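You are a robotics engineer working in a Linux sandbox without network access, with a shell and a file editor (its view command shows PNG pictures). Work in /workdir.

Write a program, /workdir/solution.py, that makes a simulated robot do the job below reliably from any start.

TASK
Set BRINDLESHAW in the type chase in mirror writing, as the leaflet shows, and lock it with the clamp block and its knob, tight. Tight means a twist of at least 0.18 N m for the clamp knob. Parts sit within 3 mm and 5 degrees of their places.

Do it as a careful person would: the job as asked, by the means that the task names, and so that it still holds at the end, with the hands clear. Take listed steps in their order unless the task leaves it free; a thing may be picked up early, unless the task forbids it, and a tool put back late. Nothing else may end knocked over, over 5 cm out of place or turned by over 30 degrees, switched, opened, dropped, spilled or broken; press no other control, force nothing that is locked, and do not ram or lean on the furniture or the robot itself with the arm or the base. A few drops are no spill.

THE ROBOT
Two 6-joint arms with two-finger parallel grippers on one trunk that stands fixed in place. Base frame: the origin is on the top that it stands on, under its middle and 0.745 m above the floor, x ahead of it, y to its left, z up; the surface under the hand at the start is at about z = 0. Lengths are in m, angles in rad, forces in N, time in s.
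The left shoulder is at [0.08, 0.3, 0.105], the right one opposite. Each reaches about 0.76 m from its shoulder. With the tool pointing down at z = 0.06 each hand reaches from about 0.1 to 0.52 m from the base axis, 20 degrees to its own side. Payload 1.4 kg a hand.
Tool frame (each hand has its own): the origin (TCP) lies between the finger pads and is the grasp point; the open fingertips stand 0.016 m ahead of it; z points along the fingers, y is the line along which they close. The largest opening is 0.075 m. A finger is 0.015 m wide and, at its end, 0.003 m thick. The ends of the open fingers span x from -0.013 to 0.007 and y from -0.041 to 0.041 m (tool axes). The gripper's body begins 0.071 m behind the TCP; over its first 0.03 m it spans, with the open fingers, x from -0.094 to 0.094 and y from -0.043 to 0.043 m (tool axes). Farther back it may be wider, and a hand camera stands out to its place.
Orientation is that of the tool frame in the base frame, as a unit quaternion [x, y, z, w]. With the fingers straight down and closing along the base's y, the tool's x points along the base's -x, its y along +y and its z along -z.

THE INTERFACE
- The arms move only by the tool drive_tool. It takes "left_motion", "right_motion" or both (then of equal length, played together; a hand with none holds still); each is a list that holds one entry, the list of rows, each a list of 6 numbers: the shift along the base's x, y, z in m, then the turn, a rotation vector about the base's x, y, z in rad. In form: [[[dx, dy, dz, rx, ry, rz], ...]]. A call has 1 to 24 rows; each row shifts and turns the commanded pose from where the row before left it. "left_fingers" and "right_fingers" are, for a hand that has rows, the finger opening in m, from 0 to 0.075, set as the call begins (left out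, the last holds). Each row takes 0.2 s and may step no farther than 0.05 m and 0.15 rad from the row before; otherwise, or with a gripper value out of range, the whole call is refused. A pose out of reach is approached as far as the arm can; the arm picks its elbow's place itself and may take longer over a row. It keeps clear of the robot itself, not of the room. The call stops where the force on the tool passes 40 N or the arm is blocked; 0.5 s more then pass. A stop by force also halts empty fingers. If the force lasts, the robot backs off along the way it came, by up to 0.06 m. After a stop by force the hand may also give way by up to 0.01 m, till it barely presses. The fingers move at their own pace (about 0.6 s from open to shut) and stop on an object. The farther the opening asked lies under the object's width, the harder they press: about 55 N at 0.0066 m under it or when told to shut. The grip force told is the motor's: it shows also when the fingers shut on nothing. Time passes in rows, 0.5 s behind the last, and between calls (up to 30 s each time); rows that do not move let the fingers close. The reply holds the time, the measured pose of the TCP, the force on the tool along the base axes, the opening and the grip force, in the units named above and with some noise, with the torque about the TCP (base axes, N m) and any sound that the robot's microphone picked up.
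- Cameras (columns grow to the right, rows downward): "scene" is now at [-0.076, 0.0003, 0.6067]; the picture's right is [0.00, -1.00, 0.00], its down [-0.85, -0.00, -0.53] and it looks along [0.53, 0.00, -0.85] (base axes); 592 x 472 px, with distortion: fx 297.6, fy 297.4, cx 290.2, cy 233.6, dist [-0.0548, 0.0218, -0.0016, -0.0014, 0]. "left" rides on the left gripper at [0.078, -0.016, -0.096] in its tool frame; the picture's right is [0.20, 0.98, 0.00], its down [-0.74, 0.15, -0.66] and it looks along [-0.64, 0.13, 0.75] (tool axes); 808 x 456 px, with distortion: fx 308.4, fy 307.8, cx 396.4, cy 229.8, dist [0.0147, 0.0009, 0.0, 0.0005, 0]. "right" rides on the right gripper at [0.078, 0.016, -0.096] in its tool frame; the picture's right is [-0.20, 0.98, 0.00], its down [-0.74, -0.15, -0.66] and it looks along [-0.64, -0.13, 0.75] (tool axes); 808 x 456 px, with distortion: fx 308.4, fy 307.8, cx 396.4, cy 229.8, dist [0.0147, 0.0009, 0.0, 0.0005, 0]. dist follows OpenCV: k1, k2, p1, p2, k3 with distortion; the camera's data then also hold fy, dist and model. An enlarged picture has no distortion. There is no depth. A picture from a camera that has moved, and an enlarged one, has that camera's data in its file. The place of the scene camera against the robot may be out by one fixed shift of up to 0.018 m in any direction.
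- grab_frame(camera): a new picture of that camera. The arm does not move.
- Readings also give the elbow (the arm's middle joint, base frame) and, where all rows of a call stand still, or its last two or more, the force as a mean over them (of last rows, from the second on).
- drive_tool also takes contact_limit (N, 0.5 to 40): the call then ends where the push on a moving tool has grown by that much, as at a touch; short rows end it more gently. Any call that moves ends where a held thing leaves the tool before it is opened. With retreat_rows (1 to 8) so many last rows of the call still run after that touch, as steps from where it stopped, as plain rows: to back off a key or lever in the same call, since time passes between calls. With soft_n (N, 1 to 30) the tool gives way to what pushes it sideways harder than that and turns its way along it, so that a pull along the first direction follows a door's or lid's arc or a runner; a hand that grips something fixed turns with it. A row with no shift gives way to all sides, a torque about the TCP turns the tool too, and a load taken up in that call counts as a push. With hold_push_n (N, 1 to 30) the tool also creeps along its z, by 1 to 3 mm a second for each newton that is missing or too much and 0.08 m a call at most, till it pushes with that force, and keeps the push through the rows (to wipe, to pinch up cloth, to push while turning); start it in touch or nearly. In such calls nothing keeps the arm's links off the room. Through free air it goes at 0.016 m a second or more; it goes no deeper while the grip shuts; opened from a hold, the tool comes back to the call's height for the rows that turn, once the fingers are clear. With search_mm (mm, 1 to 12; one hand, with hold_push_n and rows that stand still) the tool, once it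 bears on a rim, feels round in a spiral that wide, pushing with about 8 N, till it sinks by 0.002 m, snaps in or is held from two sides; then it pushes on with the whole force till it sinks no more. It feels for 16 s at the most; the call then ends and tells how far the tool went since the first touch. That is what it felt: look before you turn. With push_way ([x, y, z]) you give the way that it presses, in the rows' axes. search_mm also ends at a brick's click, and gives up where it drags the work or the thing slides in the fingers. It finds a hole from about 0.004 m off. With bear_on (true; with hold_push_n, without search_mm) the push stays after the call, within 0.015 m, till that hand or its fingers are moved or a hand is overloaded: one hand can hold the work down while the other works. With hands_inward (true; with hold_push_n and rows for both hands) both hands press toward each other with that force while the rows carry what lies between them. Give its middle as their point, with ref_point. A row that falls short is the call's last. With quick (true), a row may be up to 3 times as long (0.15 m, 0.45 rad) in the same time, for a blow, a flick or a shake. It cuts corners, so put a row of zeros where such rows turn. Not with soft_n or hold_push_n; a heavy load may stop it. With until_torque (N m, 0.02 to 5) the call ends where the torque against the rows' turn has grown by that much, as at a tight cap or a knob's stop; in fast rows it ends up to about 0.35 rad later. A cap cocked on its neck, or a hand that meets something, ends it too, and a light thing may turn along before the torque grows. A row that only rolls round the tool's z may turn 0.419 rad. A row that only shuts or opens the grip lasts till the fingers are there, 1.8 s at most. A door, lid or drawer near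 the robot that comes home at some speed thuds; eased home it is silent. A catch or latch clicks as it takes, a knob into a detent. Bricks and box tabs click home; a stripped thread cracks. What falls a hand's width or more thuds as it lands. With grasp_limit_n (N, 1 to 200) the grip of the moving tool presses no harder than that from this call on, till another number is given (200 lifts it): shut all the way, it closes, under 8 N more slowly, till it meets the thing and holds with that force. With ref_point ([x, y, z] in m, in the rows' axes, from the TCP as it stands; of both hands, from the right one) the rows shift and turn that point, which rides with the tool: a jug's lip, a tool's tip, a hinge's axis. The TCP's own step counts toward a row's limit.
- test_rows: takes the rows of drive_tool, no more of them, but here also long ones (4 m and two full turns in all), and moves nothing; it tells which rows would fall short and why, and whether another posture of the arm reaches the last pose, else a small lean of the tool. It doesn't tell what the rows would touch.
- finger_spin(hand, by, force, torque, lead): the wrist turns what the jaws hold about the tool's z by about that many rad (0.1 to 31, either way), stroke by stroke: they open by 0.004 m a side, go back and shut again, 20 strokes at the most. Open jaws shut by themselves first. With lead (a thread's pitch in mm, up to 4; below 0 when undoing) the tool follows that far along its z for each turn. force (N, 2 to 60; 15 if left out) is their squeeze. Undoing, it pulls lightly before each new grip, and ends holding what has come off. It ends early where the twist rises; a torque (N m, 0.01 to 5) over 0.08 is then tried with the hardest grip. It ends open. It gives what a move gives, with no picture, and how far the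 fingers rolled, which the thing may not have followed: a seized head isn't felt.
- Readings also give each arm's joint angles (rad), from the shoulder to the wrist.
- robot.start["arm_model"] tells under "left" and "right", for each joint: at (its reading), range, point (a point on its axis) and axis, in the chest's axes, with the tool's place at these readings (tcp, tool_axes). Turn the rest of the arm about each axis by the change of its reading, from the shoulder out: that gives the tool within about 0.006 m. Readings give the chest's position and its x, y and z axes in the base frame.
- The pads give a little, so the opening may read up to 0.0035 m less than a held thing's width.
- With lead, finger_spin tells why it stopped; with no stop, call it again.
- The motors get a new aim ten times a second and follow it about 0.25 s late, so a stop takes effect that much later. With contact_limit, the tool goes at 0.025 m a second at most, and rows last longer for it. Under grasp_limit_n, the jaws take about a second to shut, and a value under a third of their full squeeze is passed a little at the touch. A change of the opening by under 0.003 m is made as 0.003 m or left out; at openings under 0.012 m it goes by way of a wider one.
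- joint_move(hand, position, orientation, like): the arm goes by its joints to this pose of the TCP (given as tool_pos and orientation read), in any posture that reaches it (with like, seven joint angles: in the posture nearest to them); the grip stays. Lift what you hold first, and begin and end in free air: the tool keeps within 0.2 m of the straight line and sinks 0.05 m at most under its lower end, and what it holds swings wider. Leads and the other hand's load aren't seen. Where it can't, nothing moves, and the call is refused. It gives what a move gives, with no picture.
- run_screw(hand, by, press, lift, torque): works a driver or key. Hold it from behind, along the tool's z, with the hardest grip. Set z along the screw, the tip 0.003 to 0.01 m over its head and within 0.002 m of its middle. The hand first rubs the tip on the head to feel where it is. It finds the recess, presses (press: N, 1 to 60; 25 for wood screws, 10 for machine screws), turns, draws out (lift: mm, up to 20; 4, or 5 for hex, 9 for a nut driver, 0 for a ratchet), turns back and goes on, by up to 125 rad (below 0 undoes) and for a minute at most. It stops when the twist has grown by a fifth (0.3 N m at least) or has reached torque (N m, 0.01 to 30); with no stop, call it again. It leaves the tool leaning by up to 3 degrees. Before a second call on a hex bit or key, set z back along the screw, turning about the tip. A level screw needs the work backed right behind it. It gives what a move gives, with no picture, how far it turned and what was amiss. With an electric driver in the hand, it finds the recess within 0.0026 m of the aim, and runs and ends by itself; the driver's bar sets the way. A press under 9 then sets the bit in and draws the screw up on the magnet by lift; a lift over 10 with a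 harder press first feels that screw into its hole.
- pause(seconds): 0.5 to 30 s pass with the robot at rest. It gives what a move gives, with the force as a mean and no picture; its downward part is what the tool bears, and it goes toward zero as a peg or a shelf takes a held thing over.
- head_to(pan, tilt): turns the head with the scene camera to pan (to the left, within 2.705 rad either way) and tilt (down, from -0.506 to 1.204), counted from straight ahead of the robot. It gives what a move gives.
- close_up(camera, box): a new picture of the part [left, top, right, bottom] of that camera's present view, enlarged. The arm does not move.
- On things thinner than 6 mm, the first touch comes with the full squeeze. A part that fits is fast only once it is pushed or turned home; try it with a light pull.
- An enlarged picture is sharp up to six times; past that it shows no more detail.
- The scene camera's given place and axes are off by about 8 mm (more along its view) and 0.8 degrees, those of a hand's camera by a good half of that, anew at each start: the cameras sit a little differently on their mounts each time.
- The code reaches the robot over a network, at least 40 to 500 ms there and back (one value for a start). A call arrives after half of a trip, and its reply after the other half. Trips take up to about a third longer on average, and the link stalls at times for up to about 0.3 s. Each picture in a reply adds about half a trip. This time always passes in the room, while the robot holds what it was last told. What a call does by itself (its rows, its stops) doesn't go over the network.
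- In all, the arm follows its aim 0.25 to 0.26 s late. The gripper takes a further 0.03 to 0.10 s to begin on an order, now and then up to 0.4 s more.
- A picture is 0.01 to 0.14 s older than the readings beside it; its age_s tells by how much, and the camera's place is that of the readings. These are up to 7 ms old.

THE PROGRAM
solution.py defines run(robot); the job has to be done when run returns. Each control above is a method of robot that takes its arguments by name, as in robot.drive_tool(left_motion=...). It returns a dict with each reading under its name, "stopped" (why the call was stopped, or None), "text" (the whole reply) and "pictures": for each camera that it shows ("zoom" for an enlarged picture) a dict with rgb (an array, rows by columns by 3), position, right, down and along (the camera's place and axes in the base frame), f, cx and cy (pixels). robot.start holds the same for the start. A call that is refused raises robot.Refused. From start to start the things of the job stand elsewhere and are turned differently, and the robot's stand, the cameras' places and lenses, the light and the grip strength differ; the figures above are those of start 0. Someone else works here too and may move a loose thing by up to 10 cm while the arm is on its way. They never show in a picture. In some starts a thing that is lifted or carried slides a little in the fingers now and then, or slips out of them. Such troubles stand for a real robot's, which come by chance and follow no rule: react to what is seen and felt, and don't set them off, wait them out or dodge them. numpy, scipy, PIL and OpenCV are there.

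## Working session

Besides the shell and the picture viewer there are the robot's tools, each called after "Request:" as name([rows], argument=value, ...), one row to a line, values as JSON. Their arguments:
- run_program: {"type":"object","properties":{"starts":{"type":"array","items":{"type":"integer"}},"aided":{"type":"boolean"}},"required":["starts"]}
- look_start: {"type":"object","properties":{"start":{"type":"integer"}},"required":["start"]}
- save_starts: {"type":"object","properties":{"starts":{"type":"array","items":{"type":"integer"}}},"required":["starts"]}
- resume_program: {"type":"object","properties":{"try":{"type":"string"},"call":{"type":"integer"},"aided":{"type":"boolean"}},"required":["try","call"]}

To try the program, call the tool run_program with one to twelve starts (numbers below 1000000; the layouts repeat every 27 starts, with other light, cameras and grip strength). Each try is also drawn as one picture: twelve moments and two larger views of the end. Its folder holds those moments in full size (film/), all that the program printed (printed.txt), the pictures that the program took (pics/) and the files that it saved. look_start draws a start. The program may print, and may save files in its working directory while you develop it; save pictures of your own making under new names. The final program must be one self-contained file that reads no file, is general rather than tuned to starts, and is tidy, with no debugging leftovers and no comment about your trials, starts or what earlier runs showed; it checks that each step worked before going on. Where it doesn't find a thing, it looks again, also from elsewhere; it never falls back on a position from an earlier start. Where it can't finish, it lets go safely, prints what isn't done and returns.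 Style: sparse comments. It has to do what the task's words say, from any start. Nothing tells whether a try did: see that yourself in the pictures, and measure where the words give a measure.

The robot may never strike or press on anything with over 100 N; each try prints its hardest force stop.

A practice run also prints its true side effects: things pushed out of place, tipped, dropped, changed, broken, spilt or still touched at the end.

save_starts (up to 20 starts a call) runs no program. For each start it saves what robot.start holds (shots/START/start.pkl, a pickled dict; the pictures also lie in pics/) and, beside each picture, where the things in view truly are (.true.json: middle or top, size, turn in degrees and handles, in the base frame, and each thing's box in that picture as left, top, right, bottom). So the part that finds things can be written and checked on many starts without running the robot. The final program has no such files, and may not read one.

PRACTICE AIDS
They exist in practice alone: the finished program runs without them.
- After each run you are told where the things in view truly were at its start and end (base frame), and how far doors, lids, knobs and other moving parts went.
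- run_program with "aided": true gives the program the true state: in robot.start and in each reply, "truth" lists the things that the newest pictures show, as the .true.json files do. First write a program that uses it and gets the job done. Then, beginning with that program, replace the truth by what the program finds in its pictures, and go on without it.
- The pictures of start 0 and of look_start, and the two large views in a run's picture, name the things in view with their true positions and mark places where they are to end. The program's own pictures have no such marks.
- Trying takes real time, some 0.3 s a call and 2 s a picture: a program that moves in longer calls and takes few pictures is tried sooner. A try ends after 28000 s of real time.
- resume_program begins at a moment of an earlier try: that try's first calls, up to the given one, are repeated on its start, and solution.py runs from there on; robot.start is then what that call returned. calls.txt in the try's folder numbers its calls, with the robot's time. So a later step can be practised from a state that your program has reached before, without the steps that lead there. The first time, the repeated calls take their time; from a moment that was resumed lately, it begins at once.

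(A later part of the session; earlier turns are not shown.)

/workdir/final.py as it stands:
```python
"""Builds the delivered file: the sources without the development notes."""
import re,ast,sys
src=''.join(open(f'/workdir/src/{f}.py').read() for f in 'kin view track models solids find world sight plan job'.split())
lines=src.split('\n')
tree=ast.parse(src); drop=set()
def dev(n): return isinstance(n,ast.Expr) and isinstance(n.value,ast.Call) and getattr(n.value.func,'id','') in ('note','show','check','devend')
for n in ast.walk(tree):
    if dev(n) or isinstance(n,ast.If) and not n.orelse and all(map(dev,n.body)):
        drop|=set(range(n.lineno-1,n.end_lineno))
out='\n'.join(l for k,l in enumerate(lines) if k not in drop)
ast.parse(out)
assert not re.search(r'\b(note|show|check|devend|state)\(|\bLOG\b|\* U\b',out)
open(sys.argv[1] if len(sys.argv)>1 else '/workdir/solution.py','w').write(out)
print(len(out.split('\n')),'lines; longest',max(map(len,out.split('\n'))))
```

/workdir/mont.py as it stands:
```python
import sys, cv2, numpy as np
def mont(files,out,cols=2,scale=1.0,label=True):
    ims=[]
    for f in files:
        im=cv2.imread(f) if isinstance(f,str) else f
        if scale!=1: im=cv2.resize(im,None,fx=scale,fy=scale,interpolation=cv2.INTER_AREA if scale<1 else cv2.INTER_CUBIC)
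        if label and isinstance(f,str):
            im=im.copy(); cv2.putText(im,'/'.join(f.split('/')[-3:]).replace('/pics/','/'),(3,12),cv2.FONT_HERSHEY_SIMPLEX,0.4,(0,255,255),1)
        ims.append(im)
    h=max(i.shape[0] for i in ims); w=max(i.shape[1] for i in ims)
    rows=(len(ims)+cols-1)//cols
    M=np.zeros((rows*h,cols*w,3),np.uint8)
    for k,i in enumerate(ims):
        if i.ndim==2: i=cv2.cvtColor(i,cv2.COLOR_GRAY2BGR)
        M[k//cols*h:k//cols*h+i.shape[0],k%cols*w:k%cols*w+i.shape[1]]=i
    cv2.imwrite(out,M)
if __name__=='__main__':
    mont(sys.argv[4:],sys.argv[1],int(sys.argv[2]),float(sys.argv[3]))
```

```bash
cd /workdir; python3 final.py; cat src/models.py src/solids.py
```

```text
2216 lines; longest 120


# Part frames: origin under the middle, x along the line of type (away from the stud), z up.
DEPTH, SHOULDER, FACE = 21.0 * MM, 21.2 * MM, 23.6 * MM
WIDTH = {c: w * MM for c, w in dict(B=13.7, R=14.4, I=9.6, N=15.8, D=15.3, L=12.7, E=13.2, S=14.2, H=15.0,
                                    A=17.5, W=21.0, T=15.0, C=16.2).items()}
GLYPHS = {
    "B": "0,83 -18,78 -34,67 -43,52 -45,30 -42,21 -33,6 -47,-8 -53,-26 -53,-39 -44,-62 -31,-75 -16,-81 -4,-83 53,-83"
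         " 53,83|-22,-18 -10,-10 27,-9 27,-57 -8,-57 -19,-51 -27,-36|-16,48 -4,57 27,57 27,17 -4,17 -15,25 -19,38",
    "R": "57,83 -6,83 -24,75 -39,62 -49,40 -49,26 -46,14 -34,-4 -16,-16 -57,-83 -27,-83 11,-19 31,-19 31,-83 57,-83"
         "|-18,47 -5,57 31,57 31,7 0,7 -14,13 -23,30",
    "I": "-33,83 -33,57 -13,57 -13,-57 -33,-57 -33,-83 33,-83 33,-57 13,-57 13,57 33,57 33,83",
    "N": "-63,83 -63,-83 -43,-83 37,30 37,-83 63,-83 63,83 43,83 -37,-30 -37,83",
    "D": "-20,73 -36,61 -47,47 -58,24 -61,0 -58,-24 -47,-47 -36,-61 -20,-73 -2,-81 16,-83 61,-83 61,83 16,83 -2,81"
         "|35,57 35,-57 6,-56 -10,-49 -26,-33 -35,-8 -35,8 -26,33 -10,49 6,56",
    "L": "48,83 22,83 22,-57 -48,-57 -48,-83 48,-83",
    "E": "-51,83 -51,57 25,57 25,16 -36,16 -36,-10 25,-10 25,-57 -51,-57 -51,-83 51,-83 51,83",
    "S": "0,83 -16,81 -32,74 -53,56 -35,37 -18,52 0,57 18,52 28,40 28,30 17,17 -16,11 -33,3 -45,-6 -52,-19 -56,-36"
         " -52,-51 -42,-66 -31,-75 -16,-81 0,-83 16,-81 32,-74 53,-56 35,-37 18,-52 0,-57 -18,-52 -28,-40 -28,-30"
         " -17,-17 16,-11 33,-3 45,6 52,19 56,36 52,51 42,66 31,75 16,81",
    "H": "-59,83 -59,-83 -33,-83 -33,-13 33,-13 33,-83 59,-83 59,83 33,83 33,13 -33,13 -33,83",
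    "A": "-14,83 -72,-83 -45,-83 -30,-41 30,-41 45,-83 72,-83 14,83|0,44 21,-15 -21,-15",
    "W": "90,83 63,83 38,-26 8,76 -8,76 -38,-26 -63,83 -90,83 -51,-83 -28,-83 0,11 28,-83 51,-83",
    "T": "-59,83 -59,57 -13,57 -13,-83 13,-83 13,57 59,57 59,83",
    "C": "-10,83 -36,78 -67,57 -53,36 -25,54 -9,57 9,53 22,44 34,29 40,10 40,-10 34,-29 22,-44 9,-53 -9,-57 -25,-54"
         " -53,-36 -67,-57 -36,-78 -10,-83 17,-78 41,-62 58,-41 66,-14 66,14 58,41 41,62 17,78",
}
CHASE_END, CHASE_SIDE, FLOOR = 124.5 * MM, 34.9 * MM, 12.4 * MM
WALL_TOP, WALL_OUT, WALL_IN, BEVEL, CHANNEL_END = 22.4 * MM, 23.07 * MM, 10.95 * MM, 1.2 * MM, 113.42 * MM
STUD_X, STUD_TOP, STUD_R = -97.5 * MM, 39.75 * MM, 3.0 * MM
BLOCK, HOLE_X, HOLE_R = np.array([60.0, 21.0, 20.7]) * MM, -15.05 * MM, 3.65 * MM
BLOCK_SIDE = tuple((x * MM, z * MM) for x, z in ((-30, 0), (-30, 20.7), (30, 20.7), (30, 8.7), (26, 0)))
KNOB_R, KNOB_ROOT, KNOB_BORE, KNOB_TEETH = 14.5 * MM, 13.45 * MM, 3.43 * MM, 24
KNOB_NECK, NECK_R, KNOB_H, PITCH = 6.0 * MM, 8.5 * MM, 18.0 * MM, 1.0 * MM
KNOB_PROP = math.atan2(KNOB_NECK, KNOB_R - NECK_R)

ANY, DARKER, WARMER = (0, 0, 0), (-0.33, -0.34, -0.33), (0.8, 0, -0.6)
OFF_BLUE, OFF_RED, OFF_BRASS = (0.3, 0, -1.1), (-0.8, 0.4, 0), (-0.6, -0.2, 0.8)

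# A fallen part is named with the number of its lie: on one of four sides, upside down, or still upright.
# A quarter turn about -y takes it from a side to upright, and from upside down to side 1.
LIES = [rot((0, pitch * math.pi / 2, 0)) @ rot((0, 0, turn * math.pi / 2))
        for pitch, turn in ((1, 0), (1, 1), (1, 2), (1, 3), (2, 1), (0, 0))]


def part_of(name):
    return name.rstrip("012345")


def fallen(name):
    return name != part_of(name)


def size_of(name):
    if fallen(name):
        return np.abs(LIES[int(name[-1])]) @ size_of(part_of(name))
    if name in WIDTH:
        return np.array([WIDTH[name], DEPTH, FACE])
    return {"block": BLOCK, "knob": np.array([2 * KNOB_R, 2 * KNOB_R, KNOB_H])}[name]


def lying(name):
    """The part's own frame in the frame of its lie."""
    m = LIES[int(name[-1])]
    return pose((0, 0, size_of(name)[2] / 2) - m[:, 2] * size_of(part_of(name))[2] / 2, m)


def body_middle(name):
    return apply(lying(name), (0, 0, min(size_of(part_of(name))[2], SHOULDER) / 2))


def clockwise(xy):
    xy = np.asarray(xy, float)
    return xy if (xy[:, 0] * np.roll(xy[:, 1], -1) - xy[:, 1] * np.roll(xy[:, 0], -1)).sum() < 0 else xy[::-1]


def loop(xy, z, step, change, trim=0.0008):
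    p = np.column_stack([xy, np.full(len(xy), z)])
    return np.vstack([edge(a, b, step, change, min(trim, 0.3 * np.linalg.norm(b - a)))
                      for a, b in zip(p, np.roll(p, -1, 0))])


def oblong(a, b):
    return np.array([(a, b), (a, -b), (-a, -b), (-a, b)])


def ring(x, radius, n):
    a = -2 * math.pi * np.arange(n) / n
    return np.column_stack([x + radius * np.cos(a), radius * np.sin(a)])


def faces_eye(e, eye):
    return (eye[1] - e[:, 1]) * e[:, 3] - (eye[0] - e[:, 0]) * e[:, 4] > 0


@lru_cache(None)
def prism(profile, depth, step):
    """A convex profile in x and z, drawn out along y: the normals of any two faces that meet, and their edge."""
    corners = np.array([(x, y, z) for x, z in profile for y in (-depth / 2, depth / 2)])
    sides = np.diff(corners[::2], axis=0, append=corners[:1])
    normals = np.vstack([(0, 1, 0), (0, -1, 0), np.cross(sides, (0, 1, 0)) / np.linalg.norm(sides, axis=1)[:, None]])
    faces = [(n, np.isclose(corners @ n, (corners @ n).max())) for n in normals]
    return [(n, m, edge(*sorted(corners[a & b], key=np.cross(m, n).dot), step))
            for (n, a), (m, b) in permutations(faces, 2) if (a & b).sum() == 2]


def prism_edges(profile, depth, eye, step, outline, crease):
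    """The edges in view; outline(normal) and crease(normal, neighbour's) give their colour change, or None."""
    out = [np.zeros((0, 9))]
    for n, m, e in prism(profile, depth, step):
        shown, beside = np.array([n, m]) @ (eye - e[0, :3]) > 0.04 * np.linalg.norm(eye)
        change = shown and (crease(n, m) if beside else outline(n))
        if change:
            out.append(e + np.r_[np.zeros(6), change])
    return np.vstack(out)


def any_crease(n, m):
    return ANY if tuple(n) > tuple(m) else None


def box_edges(size, eye, top, side):
    x, y, z = size
    return prism_edges(((-x / 2, 0), (-x / 2, z), (x / 2, z), (x / 2, 0)), y, eye, 1.8 * MM,
                       lambda n: top if n[2] > 0.5 else side, lambda n, m: top if n[2] > 0.5 else None)


@lru_cache(None)
def glyph(letter):
    parts = [np.array([p.split(",") for p in part.split()], float) * 0.1 * MM for part in GLYPHS[letter].split("|")]
    return [clockwise(p)[::-1 if k else 1] for k, p in enumerate(parts)]


@lru_cache(None)
def glyph_ink(letter):
    ink = np.zeros((260, 260), np.uint8)
    cv2.fillPoly(ink, [np.rint((p / MM * 10 + 130) * 8).astype(np.int32) for p in glyph(letter)], 1, shift=3)
    return ink


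@lru_cache(None)
def glyph_rim(letter, step=1.8 * MM):
    return np.vstack([loop(p, FACE, step, DARKER, 0.5 * MM) for p in glyph(letter)])


def letter_edges(letter, eye, in_chase=False):
    """In the chase, only the raised letter stands out."""
    body = np.zeros((0, 9)) if in_chase else box_edges((WIDTH[letter], DEPTH, SHOULDER), eye, WARMER, OFF_BRASS)
    if eye[2] < FACE + 0.2 * np.linalg.norm(eye):
        return body
    rim = (glyph_rim(letter, 0.9 * MM) if in_chase else glyph_rim(letter)).copy()
    rim[faces_eye(rim, eye), 2] = SHOULDER
    e = np.vstack([rim, body])
    # Keep the samples whose outer side is not covered by the raised letter.
    p = e[:, :3] + 0.35 * MM * np.column_stack([-e[:, 4], e[:, 3], np.zeros(len(e))])
    free = np.ones(len(e), bool)
    for z in np.linspace(SHOULDER, FACE, 4):
        q = p + (eye - p) * ((z - p[:, 2]) / (eye[2] - p[:, 2]))[:, None]
        j = np.clip(np.rint(q[:, :2] / MM * 10 + 130).astype(int), 0, 259)
        free &= glyph_ink(letter)[j[:, 1], j[:, 0]] == 0
    return e[free]


def tumbled_letter_edges(letter, eye):
    x = WIDTH[letter] / 2
    body = prism_edges(((-x, 0), (-x, SHOULDER), (x, SHOULDER), (x, 0)), DEPTH, eye, 1.8 * MM,
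                       lambda n: ANY if n[2] > 0.5 else OFF_BRASS, any_crease)
    rim = glyph_rim(letter)
    if eye[2] > FACE + 0.25 * np.linalg.norm(eye):
        return np.vstack([body, rim * np.repeat((1, 1, 0), 3)])
    # From the side, the nearest walls of the raised letter show as a light strip.
    p = (rim[:, 0] + 1j * rim[:, 1]) * np.exp(-1j * math.atan2(eye[1], eye[0]))
    behind = ((np.abs(p.imag - p.imag[:, None]) < MM) & (p.real - p.real[:, None] > 1.5 * MM)).any(1)
    rim = rim[faces_eye(rim, eye) & ~behind]
    strip = np.vstack([rim * np.repeat((1, 1, -1), 3), rim - (FACE - SHOULDER) * np.eye(9)[2]])
    solid = np.eye(4), (-x, -DEPTH / 2, 0), (x, DEPTH / 2, SHOULDER - MM / 10)
    return np.vstack([body, strip[~shadowed(strip[:, :3], eye, [solid])]])


def fallen_edges(name, eye):
    """Samples that crowd together in the picture are thinned out, so that the lies can be compared."""
    t, part = lying(name), part_of(name)
    own = apply(inv(t), eye)
    if part in WIDTH:
        e = tumbled_letter_edges(part, own)
    else:
        e = block_edges(own) if part == "block" else tumbled_knob_edges(own)
    e = np.column_stack([apply(t, e[:, :3]), e[:, 3:6] @ t[:3, :3].T, e[:, 6:]])
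    flat = np.cross(e[:, :3], eye) / np.linalg.norm(eye)
    return e[~np.tril(np.linalg.norm(flat[:, None] - flat, axis=2) < 0.7 * MM, -1).any(1)]


def block_edges(eye):
    e = prism_edges(BLOCK_SIDE, BLOCK[1], eye, 2.5 * MM, lambda n: OFF_RED, any_crease)
    if min(eye[2], BLOCK[2] - eye[2]) > 0:
        return e
    above = eye[2] > 0
    return np.vstack([e, loop(ring(HOLE_X, HOLE_R, 20)[::-1 if above else 1], BLOCK[2] * above, 1, (-1, 0, 0))])


def post_edges(x, radius, low, high, eye, step):
    way = np.array([eye[0] - x, eye[1], 0]) / (math.hypot(eye[0] - x, eye[1]) + 1e-9)
    side = np.array([-way[1], way[0], 0]) * radius
    a, b = np.array([x, 0, low]), np.array([x, 0, high])
    return np.vstack([edge(b + side, a + side, step, DARKER), edge(a - side, b - side, step, DARKER)])


def knob_edges(eye):
    star = ring(0, 1.0, 2 * KNOB_TEETH) * np.tile([KNOB_R, KNOB_ROOT], KNOB_TEETH)[:, None]
    top, foot = loop(star, KNOB_H, 1, DARKER), loop(star, KNOB_NECK, 1, DARKER)
    toward = eye[:2] / (np.linalg.norm(eye[:2]) + 1e-9)
    foot = foot[faces_eye(foot, eye) & (foot[:, :2] @ toward > 0.6 * KNOB_R)]
    return np.vstack([top, foot, loop(ring(0, KNOB_BORE, 20)[::-1], KNOB_H, 1, DARKER)])


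def tumbled_knob_edges(eye):
    """The joint outline of the wheel and the neck, and the bore."""
    drums, out = ((KNOB_R - 0.3 * MM, KNOB_NECK, KNOB_H), (NECK_R, 0, KNOB_NECK)), []
    for (radius, low, high), (other, *levels) in zip(drums, drums[::-1]):
        e = [post_edges(0, radius, low, high, eye, 1.5 * MM)]
        for z, up in ((low, -1), (high, 1)):
            shown = up * (eye[2] - z) > 0
            rim = loop(ring(0, radius, 40)[::up if shown else -up], z, 1, DARKER)
            e.append(rim[(rim[:, :2] @ eye[:2] > radius ** 2) != shown])
        e = np.vstack(e)
        rays = (eye - e[:, :3]) / (eye[2] - e[:, 2:3] + 1e-9)
        cuts = e[:, :2] + rays[:, :2] * (np.linspace(*levels, 12)[:, None, None] - e[:, 2:3])
        out.append(e[(np.linalg.norm(cuts, axis=2) > other).all(0)])
    if abs(eye[2]) > 0.3 * np.linalg.norm(eye):
        out.append(loop(ring(0, KNOB_BORE, 16)[::-1 if eye[2] > 0 else 1], KNOB_H * (eye[2] > 0), 1, DARKER))
    return np.vstack(out)


def stud_edges(eye, low=FLOOR):
    return np.vstack([post_edges(STUD_X, STUD_R * 0.95, low + MM, STUD_TOP - MM, eye, 1.5 * MM),
                      loop(ring(STUD_X, 2 * MM, 10), STUD_TOP, 1, ANY)])


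@lru_cache(None)
def chase_rims():
    def rim(a, b, z, change, inward=False):
        c = oblong(a, b)[::-1 if inward else 1]
        return np.vstack([edge((*p, z), (*q, z), 1.6 * MM if p[0] == q[0] else 5 * MM, change)
                          for p, q in zip(c, np.roll(c, -1, 0))])
    base = rim(CHASE_END, CHASE_SIDE, FLOOR, OFF_BLUE)
    return (base[np.abs(base[:, 1]) > WALL_OUT + MM], rim(CHASE_END, WALL_OUT, WALL_TOP, OFF_BLUE),
            rim(CHANNEL_END + BEVEL, WALL_IN + BEVEL, WALL_TOP, ANY, True),
            rim(CHANNEL_END, WALL_IN, WALL_TOP - BEVEL, DARKER, True))


def chase_edges(eye):
    base, wall, upper, lower = chase_rims()
    walls = [(np.eye(4), (-CHASE_END, -WALL_OUT - MM, FLOOR), (CHASE_END, WALL_OUT + MM, WALL_TOP))]
    bevel = np.column_stack([-lower[:, 4], lower[:, 3], np.ones(len(lower))])
    return np.vstack([base[~shadowed(base[:, :3], eye, walls)], wall, upper,
                      lower[((eye - lower[:, :3]) * bevel).sum(1) > 0], stud_edges(eye)])


def card_edges(eye):
    unit = np.array([(-0.5, 0, 0), (-0.5, 0, 1), (0.5, 0, 1), (0.5, 0, 0)])
    corners = apply(CARD_FACE, unit * (CARD_WIDTH, 0, CARD_SLANT))
    return np.vstack([edge(a, b, 0.01, DARKER) for a, b in zip(corners, np.roll(corners, -1, 0))])


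def edges_of(name, eye):
    if fallen(name):
        return fallen_edges(name, eye)
    return {"block": block_edges, "knob": knob_edges, "chase": chase_edges, "card": card_edges}[name](eye)


# A finger in the tool frame, y counted outward from its pad.
TIP = 15.5 * MM
FINGER_HULLS = np.array([
    [(6.5, -0.3, 15.8), (6.5, 3.2, 15), (-5.3, -0.3, 15.6), (-5.3, 3.2, 15), (6.5, 0, -8), (6.5, 7.3, -8),
     (-25, 0, -8), (-25, 8, -8)],
    [(6.5, 0, -8), (6.5, 7.3, -8), (-25, 0, -8), (-25, 8, -8), (7, 0, -64), (7, 26, -56), (-62, 0, -52),
     (-62, 30, -56)]]) * MM


def nominal_lens(hand):
    s = SIDE[hand]
    along, right = np.array([-0.6432, 0.1332 * s, 0.7540]), np.array([0.2026 * s, 0.9793, 0])
    u, _, v = np.linalg.svd(np.column_stack([right, np.cross(along, right), along]))
    return pose((0.0783, -0.0162 * s, -0.0961), u @ v)


def finger_edges(opening):
    lines = (((6.4, 3.17, 12.5), (6.4, 5.9, -2.7), 1.1), ((-4.3, 0.03, 15.3), (4.5, 0.03, 15.5), 1.5),
             ((-21.3, 0.03, -4.0), (-6.7, 0.03, 13.2), 2.2), ((6.4, 1.2, 14.65), (6.4, 2.8, 14.65), 0.5))
    return np.vstack([edge(*[np.array((x * MM, s * (opening / 2 + y * MM), z * MM)) for x, y, z in (a, b)],
                           step * MM, ANY, 0) for a, b, step in lines for s in (1, -1)])


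def finger_mask(view, tool, opening):
    mask = np.zeros((view.h, view.w), np.float32)
    shapes = [hull * (1, s, 1) + (0, s * opening / 2, 0) for hull in FINGER_HULLS for s in (1, -1)]
    shapes.append(np.array([(x, y, z) for x in (-0.09, 0.012) for y in (-0.06, 0.06) for z in (-0.056, -0.08)]))
    for shape in shapes:
        cv2.fillConvexPoly(mask, cv2.convexHull(np.rint(view.project(apply(tool, shape))).astype(np.int32)), 1.0)
    return cv2.dilate(mask, np.ones((5, 5)))


# Solids are boxes (frame, low corner, high corner).
CARD_WIDTH, CARD_SLANT, CARD_FOOT, CARD_HEIGHT = 0.42, 0.297, 0.0965, 0.265
CARD_FACE = pose((0, -CARD_FOOT, 0), (-math.acos(CARD_HEIGHT / CARD_SLANT), 0, 0))
MAST = [(np.eye(4), (-0.05, -0.05, 0), (0.05, 0.05, 0.045)),
        (pose(r=(0, -0.33, 0)), (-0.025, -0.022, 0), (0.04, 0.022, 0.5))]
LINKS = ((0, (-0.045, -0.04, -0.105), (0.055, 0.04, 0.04)),
         (1, (-0.036, -0.04, 0), (0.036, 0.04, 0.17)),
         (1, (-0.04, -0.052, 0.17), (0.04, 0.052, 0.30)),
         (2, (-0.09, -0.045, -0.03), (0.0, 0.045, 0.10)),
         (2, (-0.092, -0.038, 0.10), (-0.028, 0.038, 0.275)),
         (3, (-0.035, -0.04, 0), (0.065, 0.04, 0.10)),
         (6, (-0.078, -0.034, -0.15), (-0.01, 0.034, -0.08)),
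         (6, (-0.094, -0.045, -0.101), (0.01, 0.045, -0.06)),
         (6, (0.01, -0.034, -0.122), (0.1, 0.034, -0.078)))


def card_solids(t):
    return [(t @ CARD_FACE, (-CARD_WIDTH / 2, 0, 0), (CARD_WIDTH / 2, 0.05, CARD_SLANT)),
            (t, (-CARD_WIDTH / 2, 0, 0), (CARD_WIDTH / 2, CARD_FOOT, 0.19))]


def arm_solids(hand, q, opening):
    frames = chain(hand, q)
    side = opening / 2
    return [(frames[k], low, high) for k, low, high in LINKS] + [
        (frames[6], (-0.062, -side - 0.034, -0.08), (0.007, side + 0.034, -0.035)),
        (frames[6], (-0.04, -side - 0.016, -0.035), (0.007, side + 0.016, -0.008)),
        (frames[6], (-0.018, -side - 0.007, -0.008), (0.007, side + 0.007, 0.016))]


def grown(solids, by):
    return [(frame, np.subtract(low, by), np.add(high, by)) for frame, low, high in solids]


def solids_of(name, t):
    if name == "card":
        return card_solids(t)
    if name == "chase":
        walls = [(t @ pose(r=(0, 0, a)), low, (CHASE_END, WALL_OUT, WALL_TOP)) for a in (0, math.pi)
                 for low in ((-CHASE_END, WALL_IN, 0), (CHANNEL_END, -WALL_OUT, 0))]
        return [(t, (-CHASE_END, -CHASE_SIDE, 0), (CHASE_END, CHASE_SIDE, FLOOR)), *walls,
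                (t, (STUD_X - STUD_R, -STUD_R, 0), (STUD_X + STUD_R, STUD_R, STUD_TOP))]
    x, y, z = size_of(name)
    if name in WIDTH:
        return [(t, (-x / 2, -y / 2, 0), (x / 2, y / 2, SHOULDER)),
                (t, (1.5 * MM - x / 2, 2.2 * MM - y / 2, SHOULDER), (x / 2 - 1.5 * MM, y / 2 - 2.2 * MM, z))]
    return [(t, (-x / 2, -y / 2, 0), (x / 2, y / 2, z))]


@lru_cache(None)
def skin(low, high):
    sides = [np.linspace(a, b, int((b - a) / 0.035) + 2) for a, b in zip(low, high)]
    p = np.stack(np.meshgrid(*sides), -1).reshape(-1, 3)
    return p[((p == low) | (p == high)).any(1)]


def points_of(solids):
    return np.vstack([apply(frame, skin(tuple(low), tuple(high))) for frame, low, high in solids])


def distance(points, solids):
    """The least distance from the points to the solids; below zero inside one."""
    least = 1.0
    for frame, low, high in solids:
        p = (points - frame[:3, 3]) @ frame[:3, :3]
        out = np.maximum(low - p, p - high)
        least = min(least, (np.linalg.norm(np.maximum(out, 0), axis=1) + np.minimum(out.max(1), 0)).min())
    return least
```

```bash
cd /workdir; cat src/find.py src/droptest.py src/droptest2.py; grep -n "TROUBLE\|DROPPING\|FALLEN\|ASKEW" runs/029_start81/notes.txt | cut -c1-200 | head -60
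```

```text
class Ground:
    """A picture laid flat on one level of the room."""

    def __init__(self, view, z, step, middle=(0.1, 0.0), half=0.76, slant=2.6):
        self.step, self.low = step, np.asarray(middle[:2]) - half
        s = np.arange(int(2 * half / step) + 1) * step
        x, y = np.meshgrid(self.low[0] + s, self.low[1] + s)
        shrink = step * view.f[0] / max(view.eye[2, 3], 0.05)
        self.rgb, self.seen = view.colours(np.stack([x, y, np.full_like(x, z)], -1), 0.3 * shrink)
        self.seen &= np.hypot(x - view.eye[0, 3], y - view.eye[1, 3]) < slant * view.eye[2, 3]

    def tint(self, weights):
        return self.rgb @ np.float32(weights) / (self.rgb.sum(2) + 40)

    def usual(self, feature):
        return np.median(feature[self.seen]) if self.seen.any() else 0.0

    def peaks(self, feature, inner, outer, turns, least):
        """Poses at which a feature (0 to 1) fills an oblong and is missing from a larger one around it."""
        s = np.arange(-int(math.hypot(*outer) / self.step) - 1, int(math.hypot(*outer) / self.step) + 2) * self.step
        x, y = np.meshgrid(s, s)
        feature = np.float32(np.where(self.seen, np.clip(feature, 0, 1), 0.25))
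        best, turn = np.full(feature.shape, -1, np.float32), np.zeros(feature.shape)
        for a in np.arange(turns) * math.pi / turns:
            u, v = np.abs(x * math.cos(a) + y * math.sin(a)), np.abs(y * math.cos(a) - x * math.sin(a))
            core, gap, whole = (np.clip(np.minimum(p - u, q - v) / self.step + 0.5, 0, 1)
                                for p, q in (inner, np.add(inner, outer) / 2, outer))
            kernel = core / core.sum() - (whole - gap) / (whole - gap).sum()
            score = cv2.filter2D(feature, -1, np.float32(kernel))
            turn[score > best] = a
            best = np.maximum(best, score)
        found = []
        while len(found) < 3 and best.max() > least:
            i, j = np.unravel_index(best.argmax(), best.shape)
            found.append((float(best[i, j]), pose((*(self.low + self.step * np.array([j, i])), 0), (0, 0, turn[i, j]))))
            cv2.circle(best, (int(j), int(i)), len(s) // 2, -1, -1)
        return found


def spot_block(view):
    g = Ground(view, 0.015, 3 * MM)
    return g.peaks((g.tint((1, -2, 1)) - 0.06) / 0.07, (0.031, 0.013), (0.047, 0.031), 24, 0.45)


def spot_knob(view):
    g = Ground(view, KNOB_H, 2.5 * MM)
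    around = cv2.morphologyEx(np.where(g.seen, g.rgb.max(2), 255), cv2.MORPH_OPEN, np.ones((19, 19)))
    light = np.log((g.rgb.min(2) + 10) / (np.maximum(around, g.usual(g.rgb.min(2))) + 10))
    return g.peaks((light - 0.15) / 0.3, (0.011, 0.011), (0.027, 0.027), 4, 0.65)


def spot_brass(view):
    g = Ground(view, 0.015, 2.5 * MM)
    yellow = g.tint((-0.5, 1, -0.5))
    return g.peaks((yellow - g.usual(yellow)) / 0.08, (0.008, 0.008), (0.03, 0.03), 2, 0.2)


def spot_chase(view):
    g = Ground(view, 0.02, 4 * MM)
    blue = g.tint((-1, 0, 1))
    return g.peaks((blue - g.usual(blue) - 0.008) / 0.028, (0.124, 0.033), (0.15, 0.058), 45, 0.4)


def spot_card(view):
    light = cv2.morphologyEx(view.rgb.min(2), cv2.MORPH_CLOSE, np.ones((15, 15)))
    white = max(np.percentile(light[view.hidden < 0.5], 97), 140)
    light = np.clip((light / white - 0.68) / 0.14, 0, 1) * (1 - view.hidden) + 0.4 * view.hidden
    rim = np.array([(u, 0, v) for u in np.linspace(-1, 1, 9) for v in np.linspace(-1, 1, 7) if 1 in (abs(u), abs(v))])
    half = np.array([CARD_WIDTH, 0, CARD_SLANT]) / 2
    rng = np.random.default_rng(0)
    bearing, far = rng.uniform(-math.pi, math.pi, 20000), rng.uniform(0.35, 0.85, 20000)
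    tries = np.column_stack([far * np.cos(bearing), far * np.sin(bearing), bearing + rng.uniform(-2.4, -0.7, 20000)])
    for margin in (0.03, 0.02, 0.015, 0.01, 0.007, 0.005):
        p = apply(CARD_FACE, np.vstack([rim * (half - margin), rim * (half + margin)]) + (0, 0, half[2]))
        xy = (p[:, 0] + 1j * p[:, 1]) * np.exp(1j * tries[:, 2:]) + tries[:, :1] + 1j * tries[:, 1:2]
        uv = view.project(np.stack([xy.real, xy.imag, np.broadcast_to(p[:, 2], xy.shape)], -1))
        value = np.where(view.inside(uv), view.sample(uv, light), 0.4)
        score = value[:, :len(rim)].mean(1) - value[:, len(rim):].mean(1)
        best = tries[np.argsort(-score)[:40]]
        tries = np.repeat(best, 60, 0) + rng.standard_normal((2400, 3)) * margin * np.array([0.6, 0.6, 3])
    return [(score.max(), pose((*best[0, :2], 0), (0, 0, best[0, 2])))] if score.max() > 0.3 else []


def spot_warm(view):
    """Middles and sizes of the patches of wood or brass, the largest first."""
    g = Ground(view, 0.015, 3 * MM)
    warm = g.tint((1, 0, -1))
    mask = g.seen & (warm > min(g.usual(warm), 0.05) + 0.09) & (g.tint((1, -2, 1)) < 0.07) & (g.rgb.max(2) > 70)
    stats = cv2.connectedComponentsWithStats(cv2.morphologyEx(np.uint8(mask), cv2.MORPH_CLOSE, np.ones((7, 7))))[2]
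    return [(np.r_[g.low + g.step * (box[:2] + box[2:4] / 2), 0.015], g.step * box[2:4].max() / 2)
            for box in sorted(stats[1:], key=lambda box: -box[4]) if box[4] >= 12]


@lru_cache(None)
def type_patterns():
    x, y = np.meshgrid(np.arange(-14.0, 15), np.arange(-14.0, 15))
    names, inks, masks = [], [], []
    for letter in GLYPHS:
        ink = cv2.GaussianBlur(np.float32(glyph_ink(letter)), (0, 0), 7)
        for a in np.radians(np.arange(0, 360, 7.5)):
            u, v = x * math.cos(a) + y * math.sin(a), y * math.cos(a) - x * math.sin(a)
            mask = (np.abs(u) < WIDTH[letter] / MM / 2 - 0.3) & (np.abs(v) < DEPTH / MM / 2 - 0.7)
            shape = cv2.remap(ink, np.float32(10 * u + 130), np.float32(10 * v + 130), cv2.INTER_LINEAR)
            shape = (shape - shape[mask].mean()) * mask
            names.append((letter, a))
            inks.append(shape.ravel() / np.linalg.norm(shape))
            masks.append(mask.ravel())
    return names, np.float32(inks).T, np.float32(masks).T


def read_type(view, z, middle, half):
    """The letters that stand face up on the level z around a point, the surest first.

    Each comes with its score and with one or two readings (letter, pose).
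    """
    g = Ground(view, z + FACE, MM, middle, half + 0.02, 1.5)
    red, blue = np.sqrt(g.rgb[..., 0] + 10), np.sqrt(g.rgb[..., 2] + 10)
    disc = cv2.getStructuringElement(cv2.MORPH_ELLIPSE, (7, 7))
    red_ground, blue_ground = (cv2.morphologyEx(image, cv2.MORPH_OPEN, disc) for image in (red, blue))
    ink = np.maximum(blue - blue_ground, 0.7 * (red - red_ground) * (red_ground < 11.5)) * g.seen
    dense = cv2.GaussianBlur(ink, (0, 0), 4.5)
    dense[:20], dense[-20:], dense[:, :20], dense[:, -20:] = 0, 0, 0, 0
    tops = np.argwhere((dense == cv2.dilate(dense, np.ones((13, 13)))) & (dense > 0.9))
    names, inks, masks = type_patterns()
    found = []
    for i, j in sorted(tops, key=lambda p: -dense[tuple(p)])[:16]:
        score = 1.0
        for image in (ink, red - 11):
            cuts = sliding_window_view(image[i - 20:i + 21, j - 20:j + 21], (29, 29)).reshape(169, -1)
            energy = np.maximum(cuts ** 2 @ masks - (cuts @ masks) ** 2 / masks.sum(0), 0)
            match = np.maximum(cuts @ inks, 1e-3)
            score = score * match / np.sqrt(energy + 100) * (match / match.max()) ** 0.3
        best, readings = score.max(0), {}
        for n in takewhile(lambda n: best[n] > max(0.8 * best.max(), 0.36) and len(readings) < 2, np.argsort(-best)):
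            v, u = np.add(divmod(score[:, n].argmax(), 13), (i - 6, j - 6))
            if g.seen[v - 14:v + 15, u - 14:u + 15].ravel()[masks[:, n] > 0].mean() < 0.9:
                break
            readings.setdefault(names[n][0], pose((*(g.low + MM * np.array([u, v])), z), (0, 0, names[n][1])))
        if readings and best.max() > 0.42:
            found.append((best.max(), list(readings.items())))
    return sorted(found, key=lambda f: -f[0])


_rng = np.random.default_rng()
_todo = set(_rng.choice(list(WORD), 4, replace=False)) | set(DROP_ALSO) if "DROP_ALSO" in globals() else set(_rng.choice(list(WORD), 5, replace=False))
_pick = Job.pick


def _dropping(self, name):
    _pick(self, name)
    if name in _todo:
        _todo.discard(name)
        arm = next(a for a in self.arms if a.holds)
        at = apply(arm.tool @ arm.in_hand, (0, 0, 0.012))
        for k in range(30):
            a = _rng.uniform(0, 2 * math.pi)
            tilt = _rng.uniform(0.45, 0.9) * np.array([math.cos(a), math.sin(a), 0]) * (1 - k / 40)
            t = pose(at, tilt) @ pose(-at) @ arm.tool
            if self.can_reach(arm, t, 0.02):
                break
        before = arm.tool
        note("DROPPING", name, tilt * 57.3)
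        arm.drive(arm.straight(t, 0.01))
        arm.grip(arm.opening + 0.012)
        arm.drive(arm.straight(lift(0.01) @ before, 0.01))
        raise Stopped("test drop")


Job.pick = _dropping


_rng = np.random.default_rng()
_todo = set(_rng.choice(list(WORD), 4, replace=False)) | {n for n in ("block", "knob") if _rng.random() < 0.5}
_approach = Job.approach


def _dropping(self, arm, t):
    _approach(self, arm, t)
    name = arm.holds
    if name in _todo:
        _todo.discard(name)
        off = np.array([_rng.uniform(-0.025, 0.012), _rng.uniform(-0.016, 0.016), 0]) * _rng.choice([0.25, 1, 1])
        note("DROPPING", name, off * 1e3)
        arm.drive(arm.straight(pose(self.world["chase"][:3, :3] @ off) @ arm.tool, 0.01))
        arm.grip(arm.opening + 0.012)
        raise Stopped("test drop")


Job.approach = _dropping
199:79 DROPPING B [-20.6  -2.7   0.0]
200:81 TROUBLE Stopped('test drop')
201:88 FALLEN right B3 0.87 119 [213.1  44.3  18.7] [  5.1 -37.7  12.6]
203:88 ASKEW B3 8020 [  5.1 -37.7  12.6] [213.1  44.2  18.7]
210:93 FALLEN left B3 0.82 58 [212.2  43.4  19.3] [  3.1 -32.7  13.7]
286:160 DROPPING R [11.7 -1.0  0.0]
287:162 TROUBLE Stopped('test drop')
288:169 FALLEN left R0 0.88 129 [212.5  50.4  19.9] [-28.8 -37.4  99.1]
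290:169 ASKEW R0 9787 [-28.7 -37.5  99.2] [212.4  50.4  19.9]
296:171 FALLEN left R0 0.86 99 [211.3  49.6  20.7] [-28.7 -37.9  98.8]
302:174 TROUBLE Trouble('the fingers do not get down around R0')
305:180 FALLEN left R0 0.83 68 [213.6  51.7  20.2] [-24.2 -33.4 101.2]
307:180 ASKEW R0 3582 [-24.3 -33.3 101.1] [213.6  51.6  20.2]
317:186 TROUBLE Trouble('the fingers do not get down around R0')
320:192 FALLEN left R0 0.84 98 [210.8  49.0  20.7] [-28.6 -36.2 100.2]
322:192 ASKEW R0 3236 [-28.6 -36.2 100.2] [210.8  49.0  20.7]
329:196 TROUBLE Trouble('the fingers do not get down around R0')
332:201 FALLEN left R0 0.84 99 [211.2  48.3  20.7] [-28.3 -37.4  99.6]
338:204 TROUBLE Trouble('the fingers do not get down around R0')
341:209 FALLEN left R0 0.89 90 [212.8  49.3  21.5] [-28.6 -36.7 101.6]
347:212 TROUBLE Trouble('the fingers do not get down around R0')
351:220 FALLEN right R0 0.82 71 [212.1  50.0  19.5] [-25.0 -29.8 100.6]
353:220 ASKEW R0 3354 [-25.2 -29.6 100.5] [212.1  49.9  19.5]
364:227 TROUBLE Trouble('the fingers do not get down around R0')
368:235 FALLEN left R0 0.87 99 [210.7  48.7  20.6] [-28.4 -36.7 101.0]
370:235 ASKEW R0 3279 [-28.4 -36.8 101.0] [210.7  48.7  20.6]
377:239 TROUBLE Trouble('the fingers do not get down around R0')
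380:244 FALLEN left R0 0.88 96 [211.9  50.4  20.1] [-28.6 -37.0 101.3]
389:249 TROUBLE Trouble('the fingers do not get down around R0')
393:257 FALLEN right R0 0.86 58 [211.2  49.0  18.9] [-24.7 -30.5 100.8]
395:257 ASKEW R0 1496 [-25.1 -30.3 100.6] [211.2  48.9  18.9]
401:260 TROUBLE Trouble('the fingers do not get down around R0')
```

```bash
cd /workdir; ls runs/029_start81/fit_0259* runs/029_start88/fit_073[14]* runs/029_start99/fit_0381* runs/029_start93/fit_0682*; python3 mont.py v/a.png 3 0.6 runs/029_start81/fit_0259_R0_0.jpg runs/029_start88/fit_0731_A1_0.jpg runs/029_start88/fit_0734_A_0.jpg runs/029_start99/fit_0381_L_0.jpg runs/029_start93/fit_0682_H3_0.jpg; ls runs/029_start96/film | head -20
```

```text
runs/029_start81/fit_0259_R0_0.jpg
runs/029_start88/fit_0731_A1_0.jpg
runs/029_start88/fit_0731_A_0.jpg
runs/029_start88/fit_0731_chase_0.jpg
runs/029_start88/fit_0734_A_0.jpg
runs/029_start93/fit_0682_H3_0.jpg
runs/029_start99/fit_0381_L_0.jpg
runs/029_start99/fit_0381_T_0.jpg
runs/029_start99/fit_0381_chase_0.jpg
00_0s.png
01_584s.png
02_1156s.png
03_1430s.png
04_1482s.png
05_1592s.png
06_1690s.png
07_1721s.png
08_1800s.png
09_1852s.png
10_1904s.png
11_1968s.png
```

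View /workdir/v/a.png

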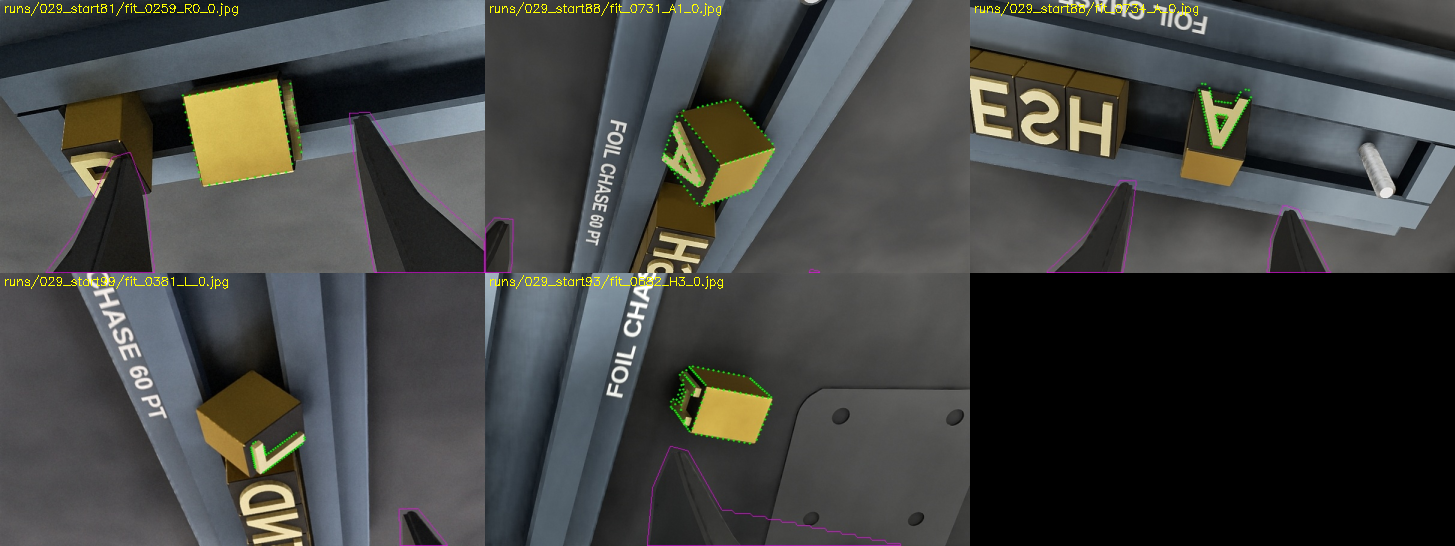

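```bash
cd /workdir; cat offline.py; cat src/devlog.py | head -130; grep -n "TROUBLE\|DROPPING\|FALLEN\|ASKEW" runs/029_start84/notes.txt | cut -c1-160 | tail -22; grep -n "TROUBLE\|DROPPING\|FALLEN\|ASKEW" runs/029_start93/notes.txt | cut -c1-160 | tail -16 | head -8
```

```text
"""Planning without the simulator: ideal arms, true places."""
import pickle,sys,os,time,glob,json
import numpy as np
from lay import layout
np.set_printoptions(precision=3, suppress=True, linewidth=170)
for f in 'kin view track models solids find world sight plan job'.split():
    exec(compile(open(f'src/{f}.py').read(),f'src/{f}.py','exec'))
U=np.array([1e3]*3+[57.3]*3)
VERB=[False]
def note(*a):
    if VERB[0]: print('   ',*a)
def show(*a): pass
def check(*a): pass
GRID={'left':dict(E=(-75,27),T=(-25,27),H=(25,27),R=(75,27),A=(-50,-27),I=(0,-27),W=(50,-27)),'right':dict(S=(-75,27),D=(-25,27),L=(25,27),C=(75,27),N=(-25,-27),B=(25,-27))}
def P(t): return pose((*t['centre'][:2],0),(0,0,math.radians(t['yaw'])))
def merged(s):
    T=layout(s)
    for d in glob.glob('runs/*_start*'):
        if int(d.split('start')[1])%27==s and os.path.exists(d+'/log.pkl'):
            first={}
            with open(d+'/log.pkl','rb') as f:
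                while True:
                    try: n,name,args,r=pickle.load(f)
                    except Exception: break
                    if n>70: break
                    for t in r.get('truth') or []: first.setdefault(t['name'],t)
            for k,t in first.items(): T.setdefault(k,t)
    return T
def full(s):
    T=merged(s); out={}
    for n,k in (('type chase','chase'),('clamp block','block'),('clamp knob','knob'),('leaflet','card')):
        if n in T: out[k]=P(T[n])
    for side,g in GRID.items():
        tr=None
        for c,xy in g.items():
            n=f'letter {c.lower()} type'
            if n in T: tr=P(T[n])@pose((-xy[0]*MM,-xy[1]*MM,0))
        if tr is not None:
            for c,xy in g.items(): out[c]=tr@pose((xy[0]*MM,xy[1]*MM,0.004))
    return out
def layouts():
    if not os.path.exists('layouts.pkl'):
        pickle.dump({s:full(s) for s in range(27)},open('layouts.pkl','wb'))
    return {s:W for s,W in pickle.load(open('layouts.pkl','rb')).items() if 'chase' in W}
class Fake:
    def __init__(s): s.start=pickle.load(open('shots/0/start.pkl','rb'))
def make(W,cls=None):
    j=(cls or Job)(Fake())
    for k,t in W.items(): j.world.put(k,t,standing(0.001,0.01))
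    return j


import pickle as _pickle, time as _time
np.set_printoptions(precision=4, suppress=True, linewidth=170)


class _Logged:
    """Development only: records every call and reply."""
    def __init__(self, robot):
        self._r = robot
        self.start = robot.start
        self.Refused = robot.Refused
        self._f = open("log.pkl", "wb")
        self.n = 0
        self.truth = {}
        self._put("start", {}, robot.start)

    def _put(self, name, args, r):
        for t in r.get("truth") or []:
            self.truth[t["name"]] = t
        lite = {k: v for k, v in r.items() if k != "pictures"}
        lite["pictures"] = {c: {k: v for k, v in p.items() if k != "rgb"} for c, p in (r.get("pictures") or {}).items()}
        _pickle.dump((self.n, name, args, lite), self._f)
        self._f.flush()

    def note(self, tag, **kw):
        _pickle.dump((self.n, "note", dict(tag=tag, **kw), {}), self._f)
        self._f.flush()

    def __getattr__(self, name):
        fn = getattr(self._r, name)
        def call(**kw):
            r = fn(**kw)
            self.n += 1
            self._put(name, kw, r)
            return r
        return call


_run = run


def run(robot):
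    t0 = _time.time()
    lg = _Logged(robot)
    globals()["LOG"] = lg
    try:
        _run(lg)
    except Exception as e:
        import traceback
        traceback.print_exc(file=_notes)
        _notes.flush()
        print("CRASH", repr(e)[:200])
    finally:
        print("real seconds", round(_time.time() - t0), "cpu", round(_time.process_time()), "calls", lg.n, "troubles at", _troubles)


U = np.array([1e3, 1e3, 1e3, 57.3, 57.3, 57.3])
_notes = open("notes.txt", "w")


_troubles = []


def note(*a):
    if a[0] == "TROUBLE":
        _troubles.append(LOG.n)
    print(LOG.n, *[np.array2string(np.asarray(v), precision=1, floatmode="fixed") if isinstance(v, (np.ndarray, list)) else v for v in a], file=_notes, flush=True)


def show(tag, views, model, t):
    import sys
    if sys._getframe(2).f_code.co_name == "best_lie":
        return
    for k, v in enumerate(views):
        im = np.ascontiguousarray(v.rgb[:, :, ::-1].astype(np.uint8))
        if v.hidden is not None:
            cv2.drawContours(im, cv2.findContours((v.hidden > 0.5).astype(np.uint8), cv2.RETR_LIST, cv2.CHAIN_APPROX_SIMPLE)[0], -1, (255, 0, 255), 1)
        e = model(apply(inv(t), v.eye[:3, 3]))
        for u in v.project(apply(t, e[:, :3])):
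            if abs(u).max() < 3000:
                cv2.circle(im, tuple(np.round(u * 8).astype(int).tolist()), 10, (0, 255, 0), -1, cv2.LINE_AA, 3)
        cv2.imwrite(f"fit_{LOG.n:04d}_{tag}_{k}.jpg", im)


def _short(n):
    n = n.split()
    return n[1].upper() if n[0] == "letter" else n[0] if n[-1] == "tray" else {"leaflet": "card"}.get(n[-1], n[-1])


def true_pose(name):
    for n, t in LOG.truth.items():
        if _short(n) == name:
            return pose((*t["centre"][:2], t["foot_top_z"][0]), (0, 0, math.radians(t["yaw"])))


def check(camera, name, w):
    t = true_pose(part_of(name))
    if fallen(name):
        tr = [v for n, v in LOG.truth.items() if _short(n) == part_of(name)]
        note("   truth", name, apply(w[name], size_of(name) * (0, 0, 0.5)) * 1e3, rotvec(w[name]) * 57.3, tr and (tr[0]["centre"], tr[0].get("tilt"), tr[0]["yaw"], tr[0]["foot_top_z"]).__repr__())
    elif t is not None:
        d = difference(t, w[name], np.zeros(3)) * U
        note("   truth", name, d[[0, 1, 2, 5]], "WRONG" if np.abs(d[:2]).max() > 45 or (abs(d[5]) > 10 and name != "knob") else "")


def state():
    return str([(t["yaw"], t["centre"]) for n, t in LOG.truth.items() if "knob" in n or "chase" in n])


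def devend(job):
    if "chase" in job.world:
        job.head.turn(math.atan2(job.world["chase"][1, 3], job.world["chase"][0, 3]))
        job.look(job.head)


_read = Arm.read


def _reading(self, reply):
    _read(self, reply)
    self.force = np.array(reply[self.name + "_force"])


Arm.read = _reading
1314:1134 TROUBLE Stopped('test drop')
1315:1150 FALLEN scene knob1 0.29 60 [309.8 155.3  -5.3] [  3.4  -2.0 103.8]
1317:1156 FALLEN scene knob1 0.75 58 [ 202.2 -183.7  -24.2] [ 58.3   3.9 163.7]
1319:1156 ASKEW knob1 539 [ 57.6   4.0 163.9] [ 202.3 -183.7  -24.2]
1322:1158 FALLEN right knob1 0.45 56 [ 187.0 -173.0   -5.5] [ 58.3 -21.0 145.8]
1323:1159 TROUBLE Trouble('knob1 is not where it was')
1324:1165 FALLEN right knob4 0.44 55 [ 193.3 -177.7    0.7] [ 0.5 -0.9 11.6]
1325:1174 FALLEN scene knob1 0.65 52 [ 198.9 -180.4  -16.6] [ 65.4   6.0 157.6]
1327:1182 FALLEN scene knob1 0.72 58 [ 200.1 -183.1  -20.9] [ 63.2   4.4 160.8]
1329:1182 ASKEW knob1 352 [ 63.1   4.5 160.7] [ 200.1 -183.1  -20.9]
1332:1184 FALLEN right knob4 0.44 54 [ 192.2 -178.0    0.4] [0.6 1.5 0.0]
1333:1185 TROUBLE Trouble('knob1 is not where it was')
1334:1191 FALLEN right knob4 0.45 55 [ 191.1 -178.0    2.7] [ 0.2 -0.6  5.7]
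1335:1200 FALLEN scene knob1 0.68 58 [ 203.8 -170.9  -16.0] [ 44.3 -54.2 153.3]
1337:1200 ASKEW knob1 1367 [ 44.8 -54.5 153.3] [ 203.7 -170.9  -16.0]
1339:1200 TROUBLE Trouble('no arm can take knob1')
1340:1202 TROUBLE Trouble('no arm can take knob1')
1341:1204 TROUBLE Trouble('no arm can take knob1')
1342:1206 TROUBLE Trouble('no arm can take knob1')
1343:1208 TROUBLE Trouble('no arm can take knob1')
1344:1210 TROUBLE Trouble('no arm can take knob1')
1345:1212 TROUBLE Trouble('no arm can take knob1')
733:582 ASKEW S2 4227 [ 22.3 -16.3  26.5] [179.3 179.7  24.3]
739:584 FALLEN right S2 0.9 78 [179.9 178.9  23.3] [ 23.7 -15.5  27.1]
753:602 FALLEN right S2 0.77 68 [238.4  17.1  -1.9] [ -1.0   0.6 -29.8]
757:604 FALLEN right S2 0.88 70 [238.7  17.1  -3.0] [ -0.6  -2.6 -29.7]
838:673 DROPPING H [-21.3  10.8   0.0]
839:675 TROUBLE Stopped('test drop')
840:682 FALLEN left H3 0.87 115 [118.2 204.0   0.8] [-0.3 -0.1 -8.2]
843:682 TROUBLE Trouble('no arm can take H3')
```

```bash
cd /workdir; ls runs/029_start84/fit_11[5-9]*knob* | head; python3 mont.py v/a.png 3 0.6 runs/029_start84/fit_1156_knob1_0.jpg runs/029_start84/fit_1158_knob1_0.jpg runs/029_start84/fit_1165_knob4_0.jpg runs/029_start84/fit_1184_knob4_0.jpg runs/029_start84/fit_1191_knob4_0.jpg runs/029_start84/fit_1200_knob1_0.jpg
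```

```text
runs/029_start84/fit_1150_knob1_0.jpg
runs/029_start84/fit_1156_knob1_0.jpg
runs/029_start84/fit_1158_knob1_0.jpg
runs/029_start84/fit_1165_knob4_0.jpg
runs/029_start84/fit_1174_knob1_0.jpg
runs/029_start84/fit_1182_knob1_0.jpg
runs/029_start84/fit_1184_knob4_0.jpg
runs/029_start84/fit_1191_knob4_0.jpg
```

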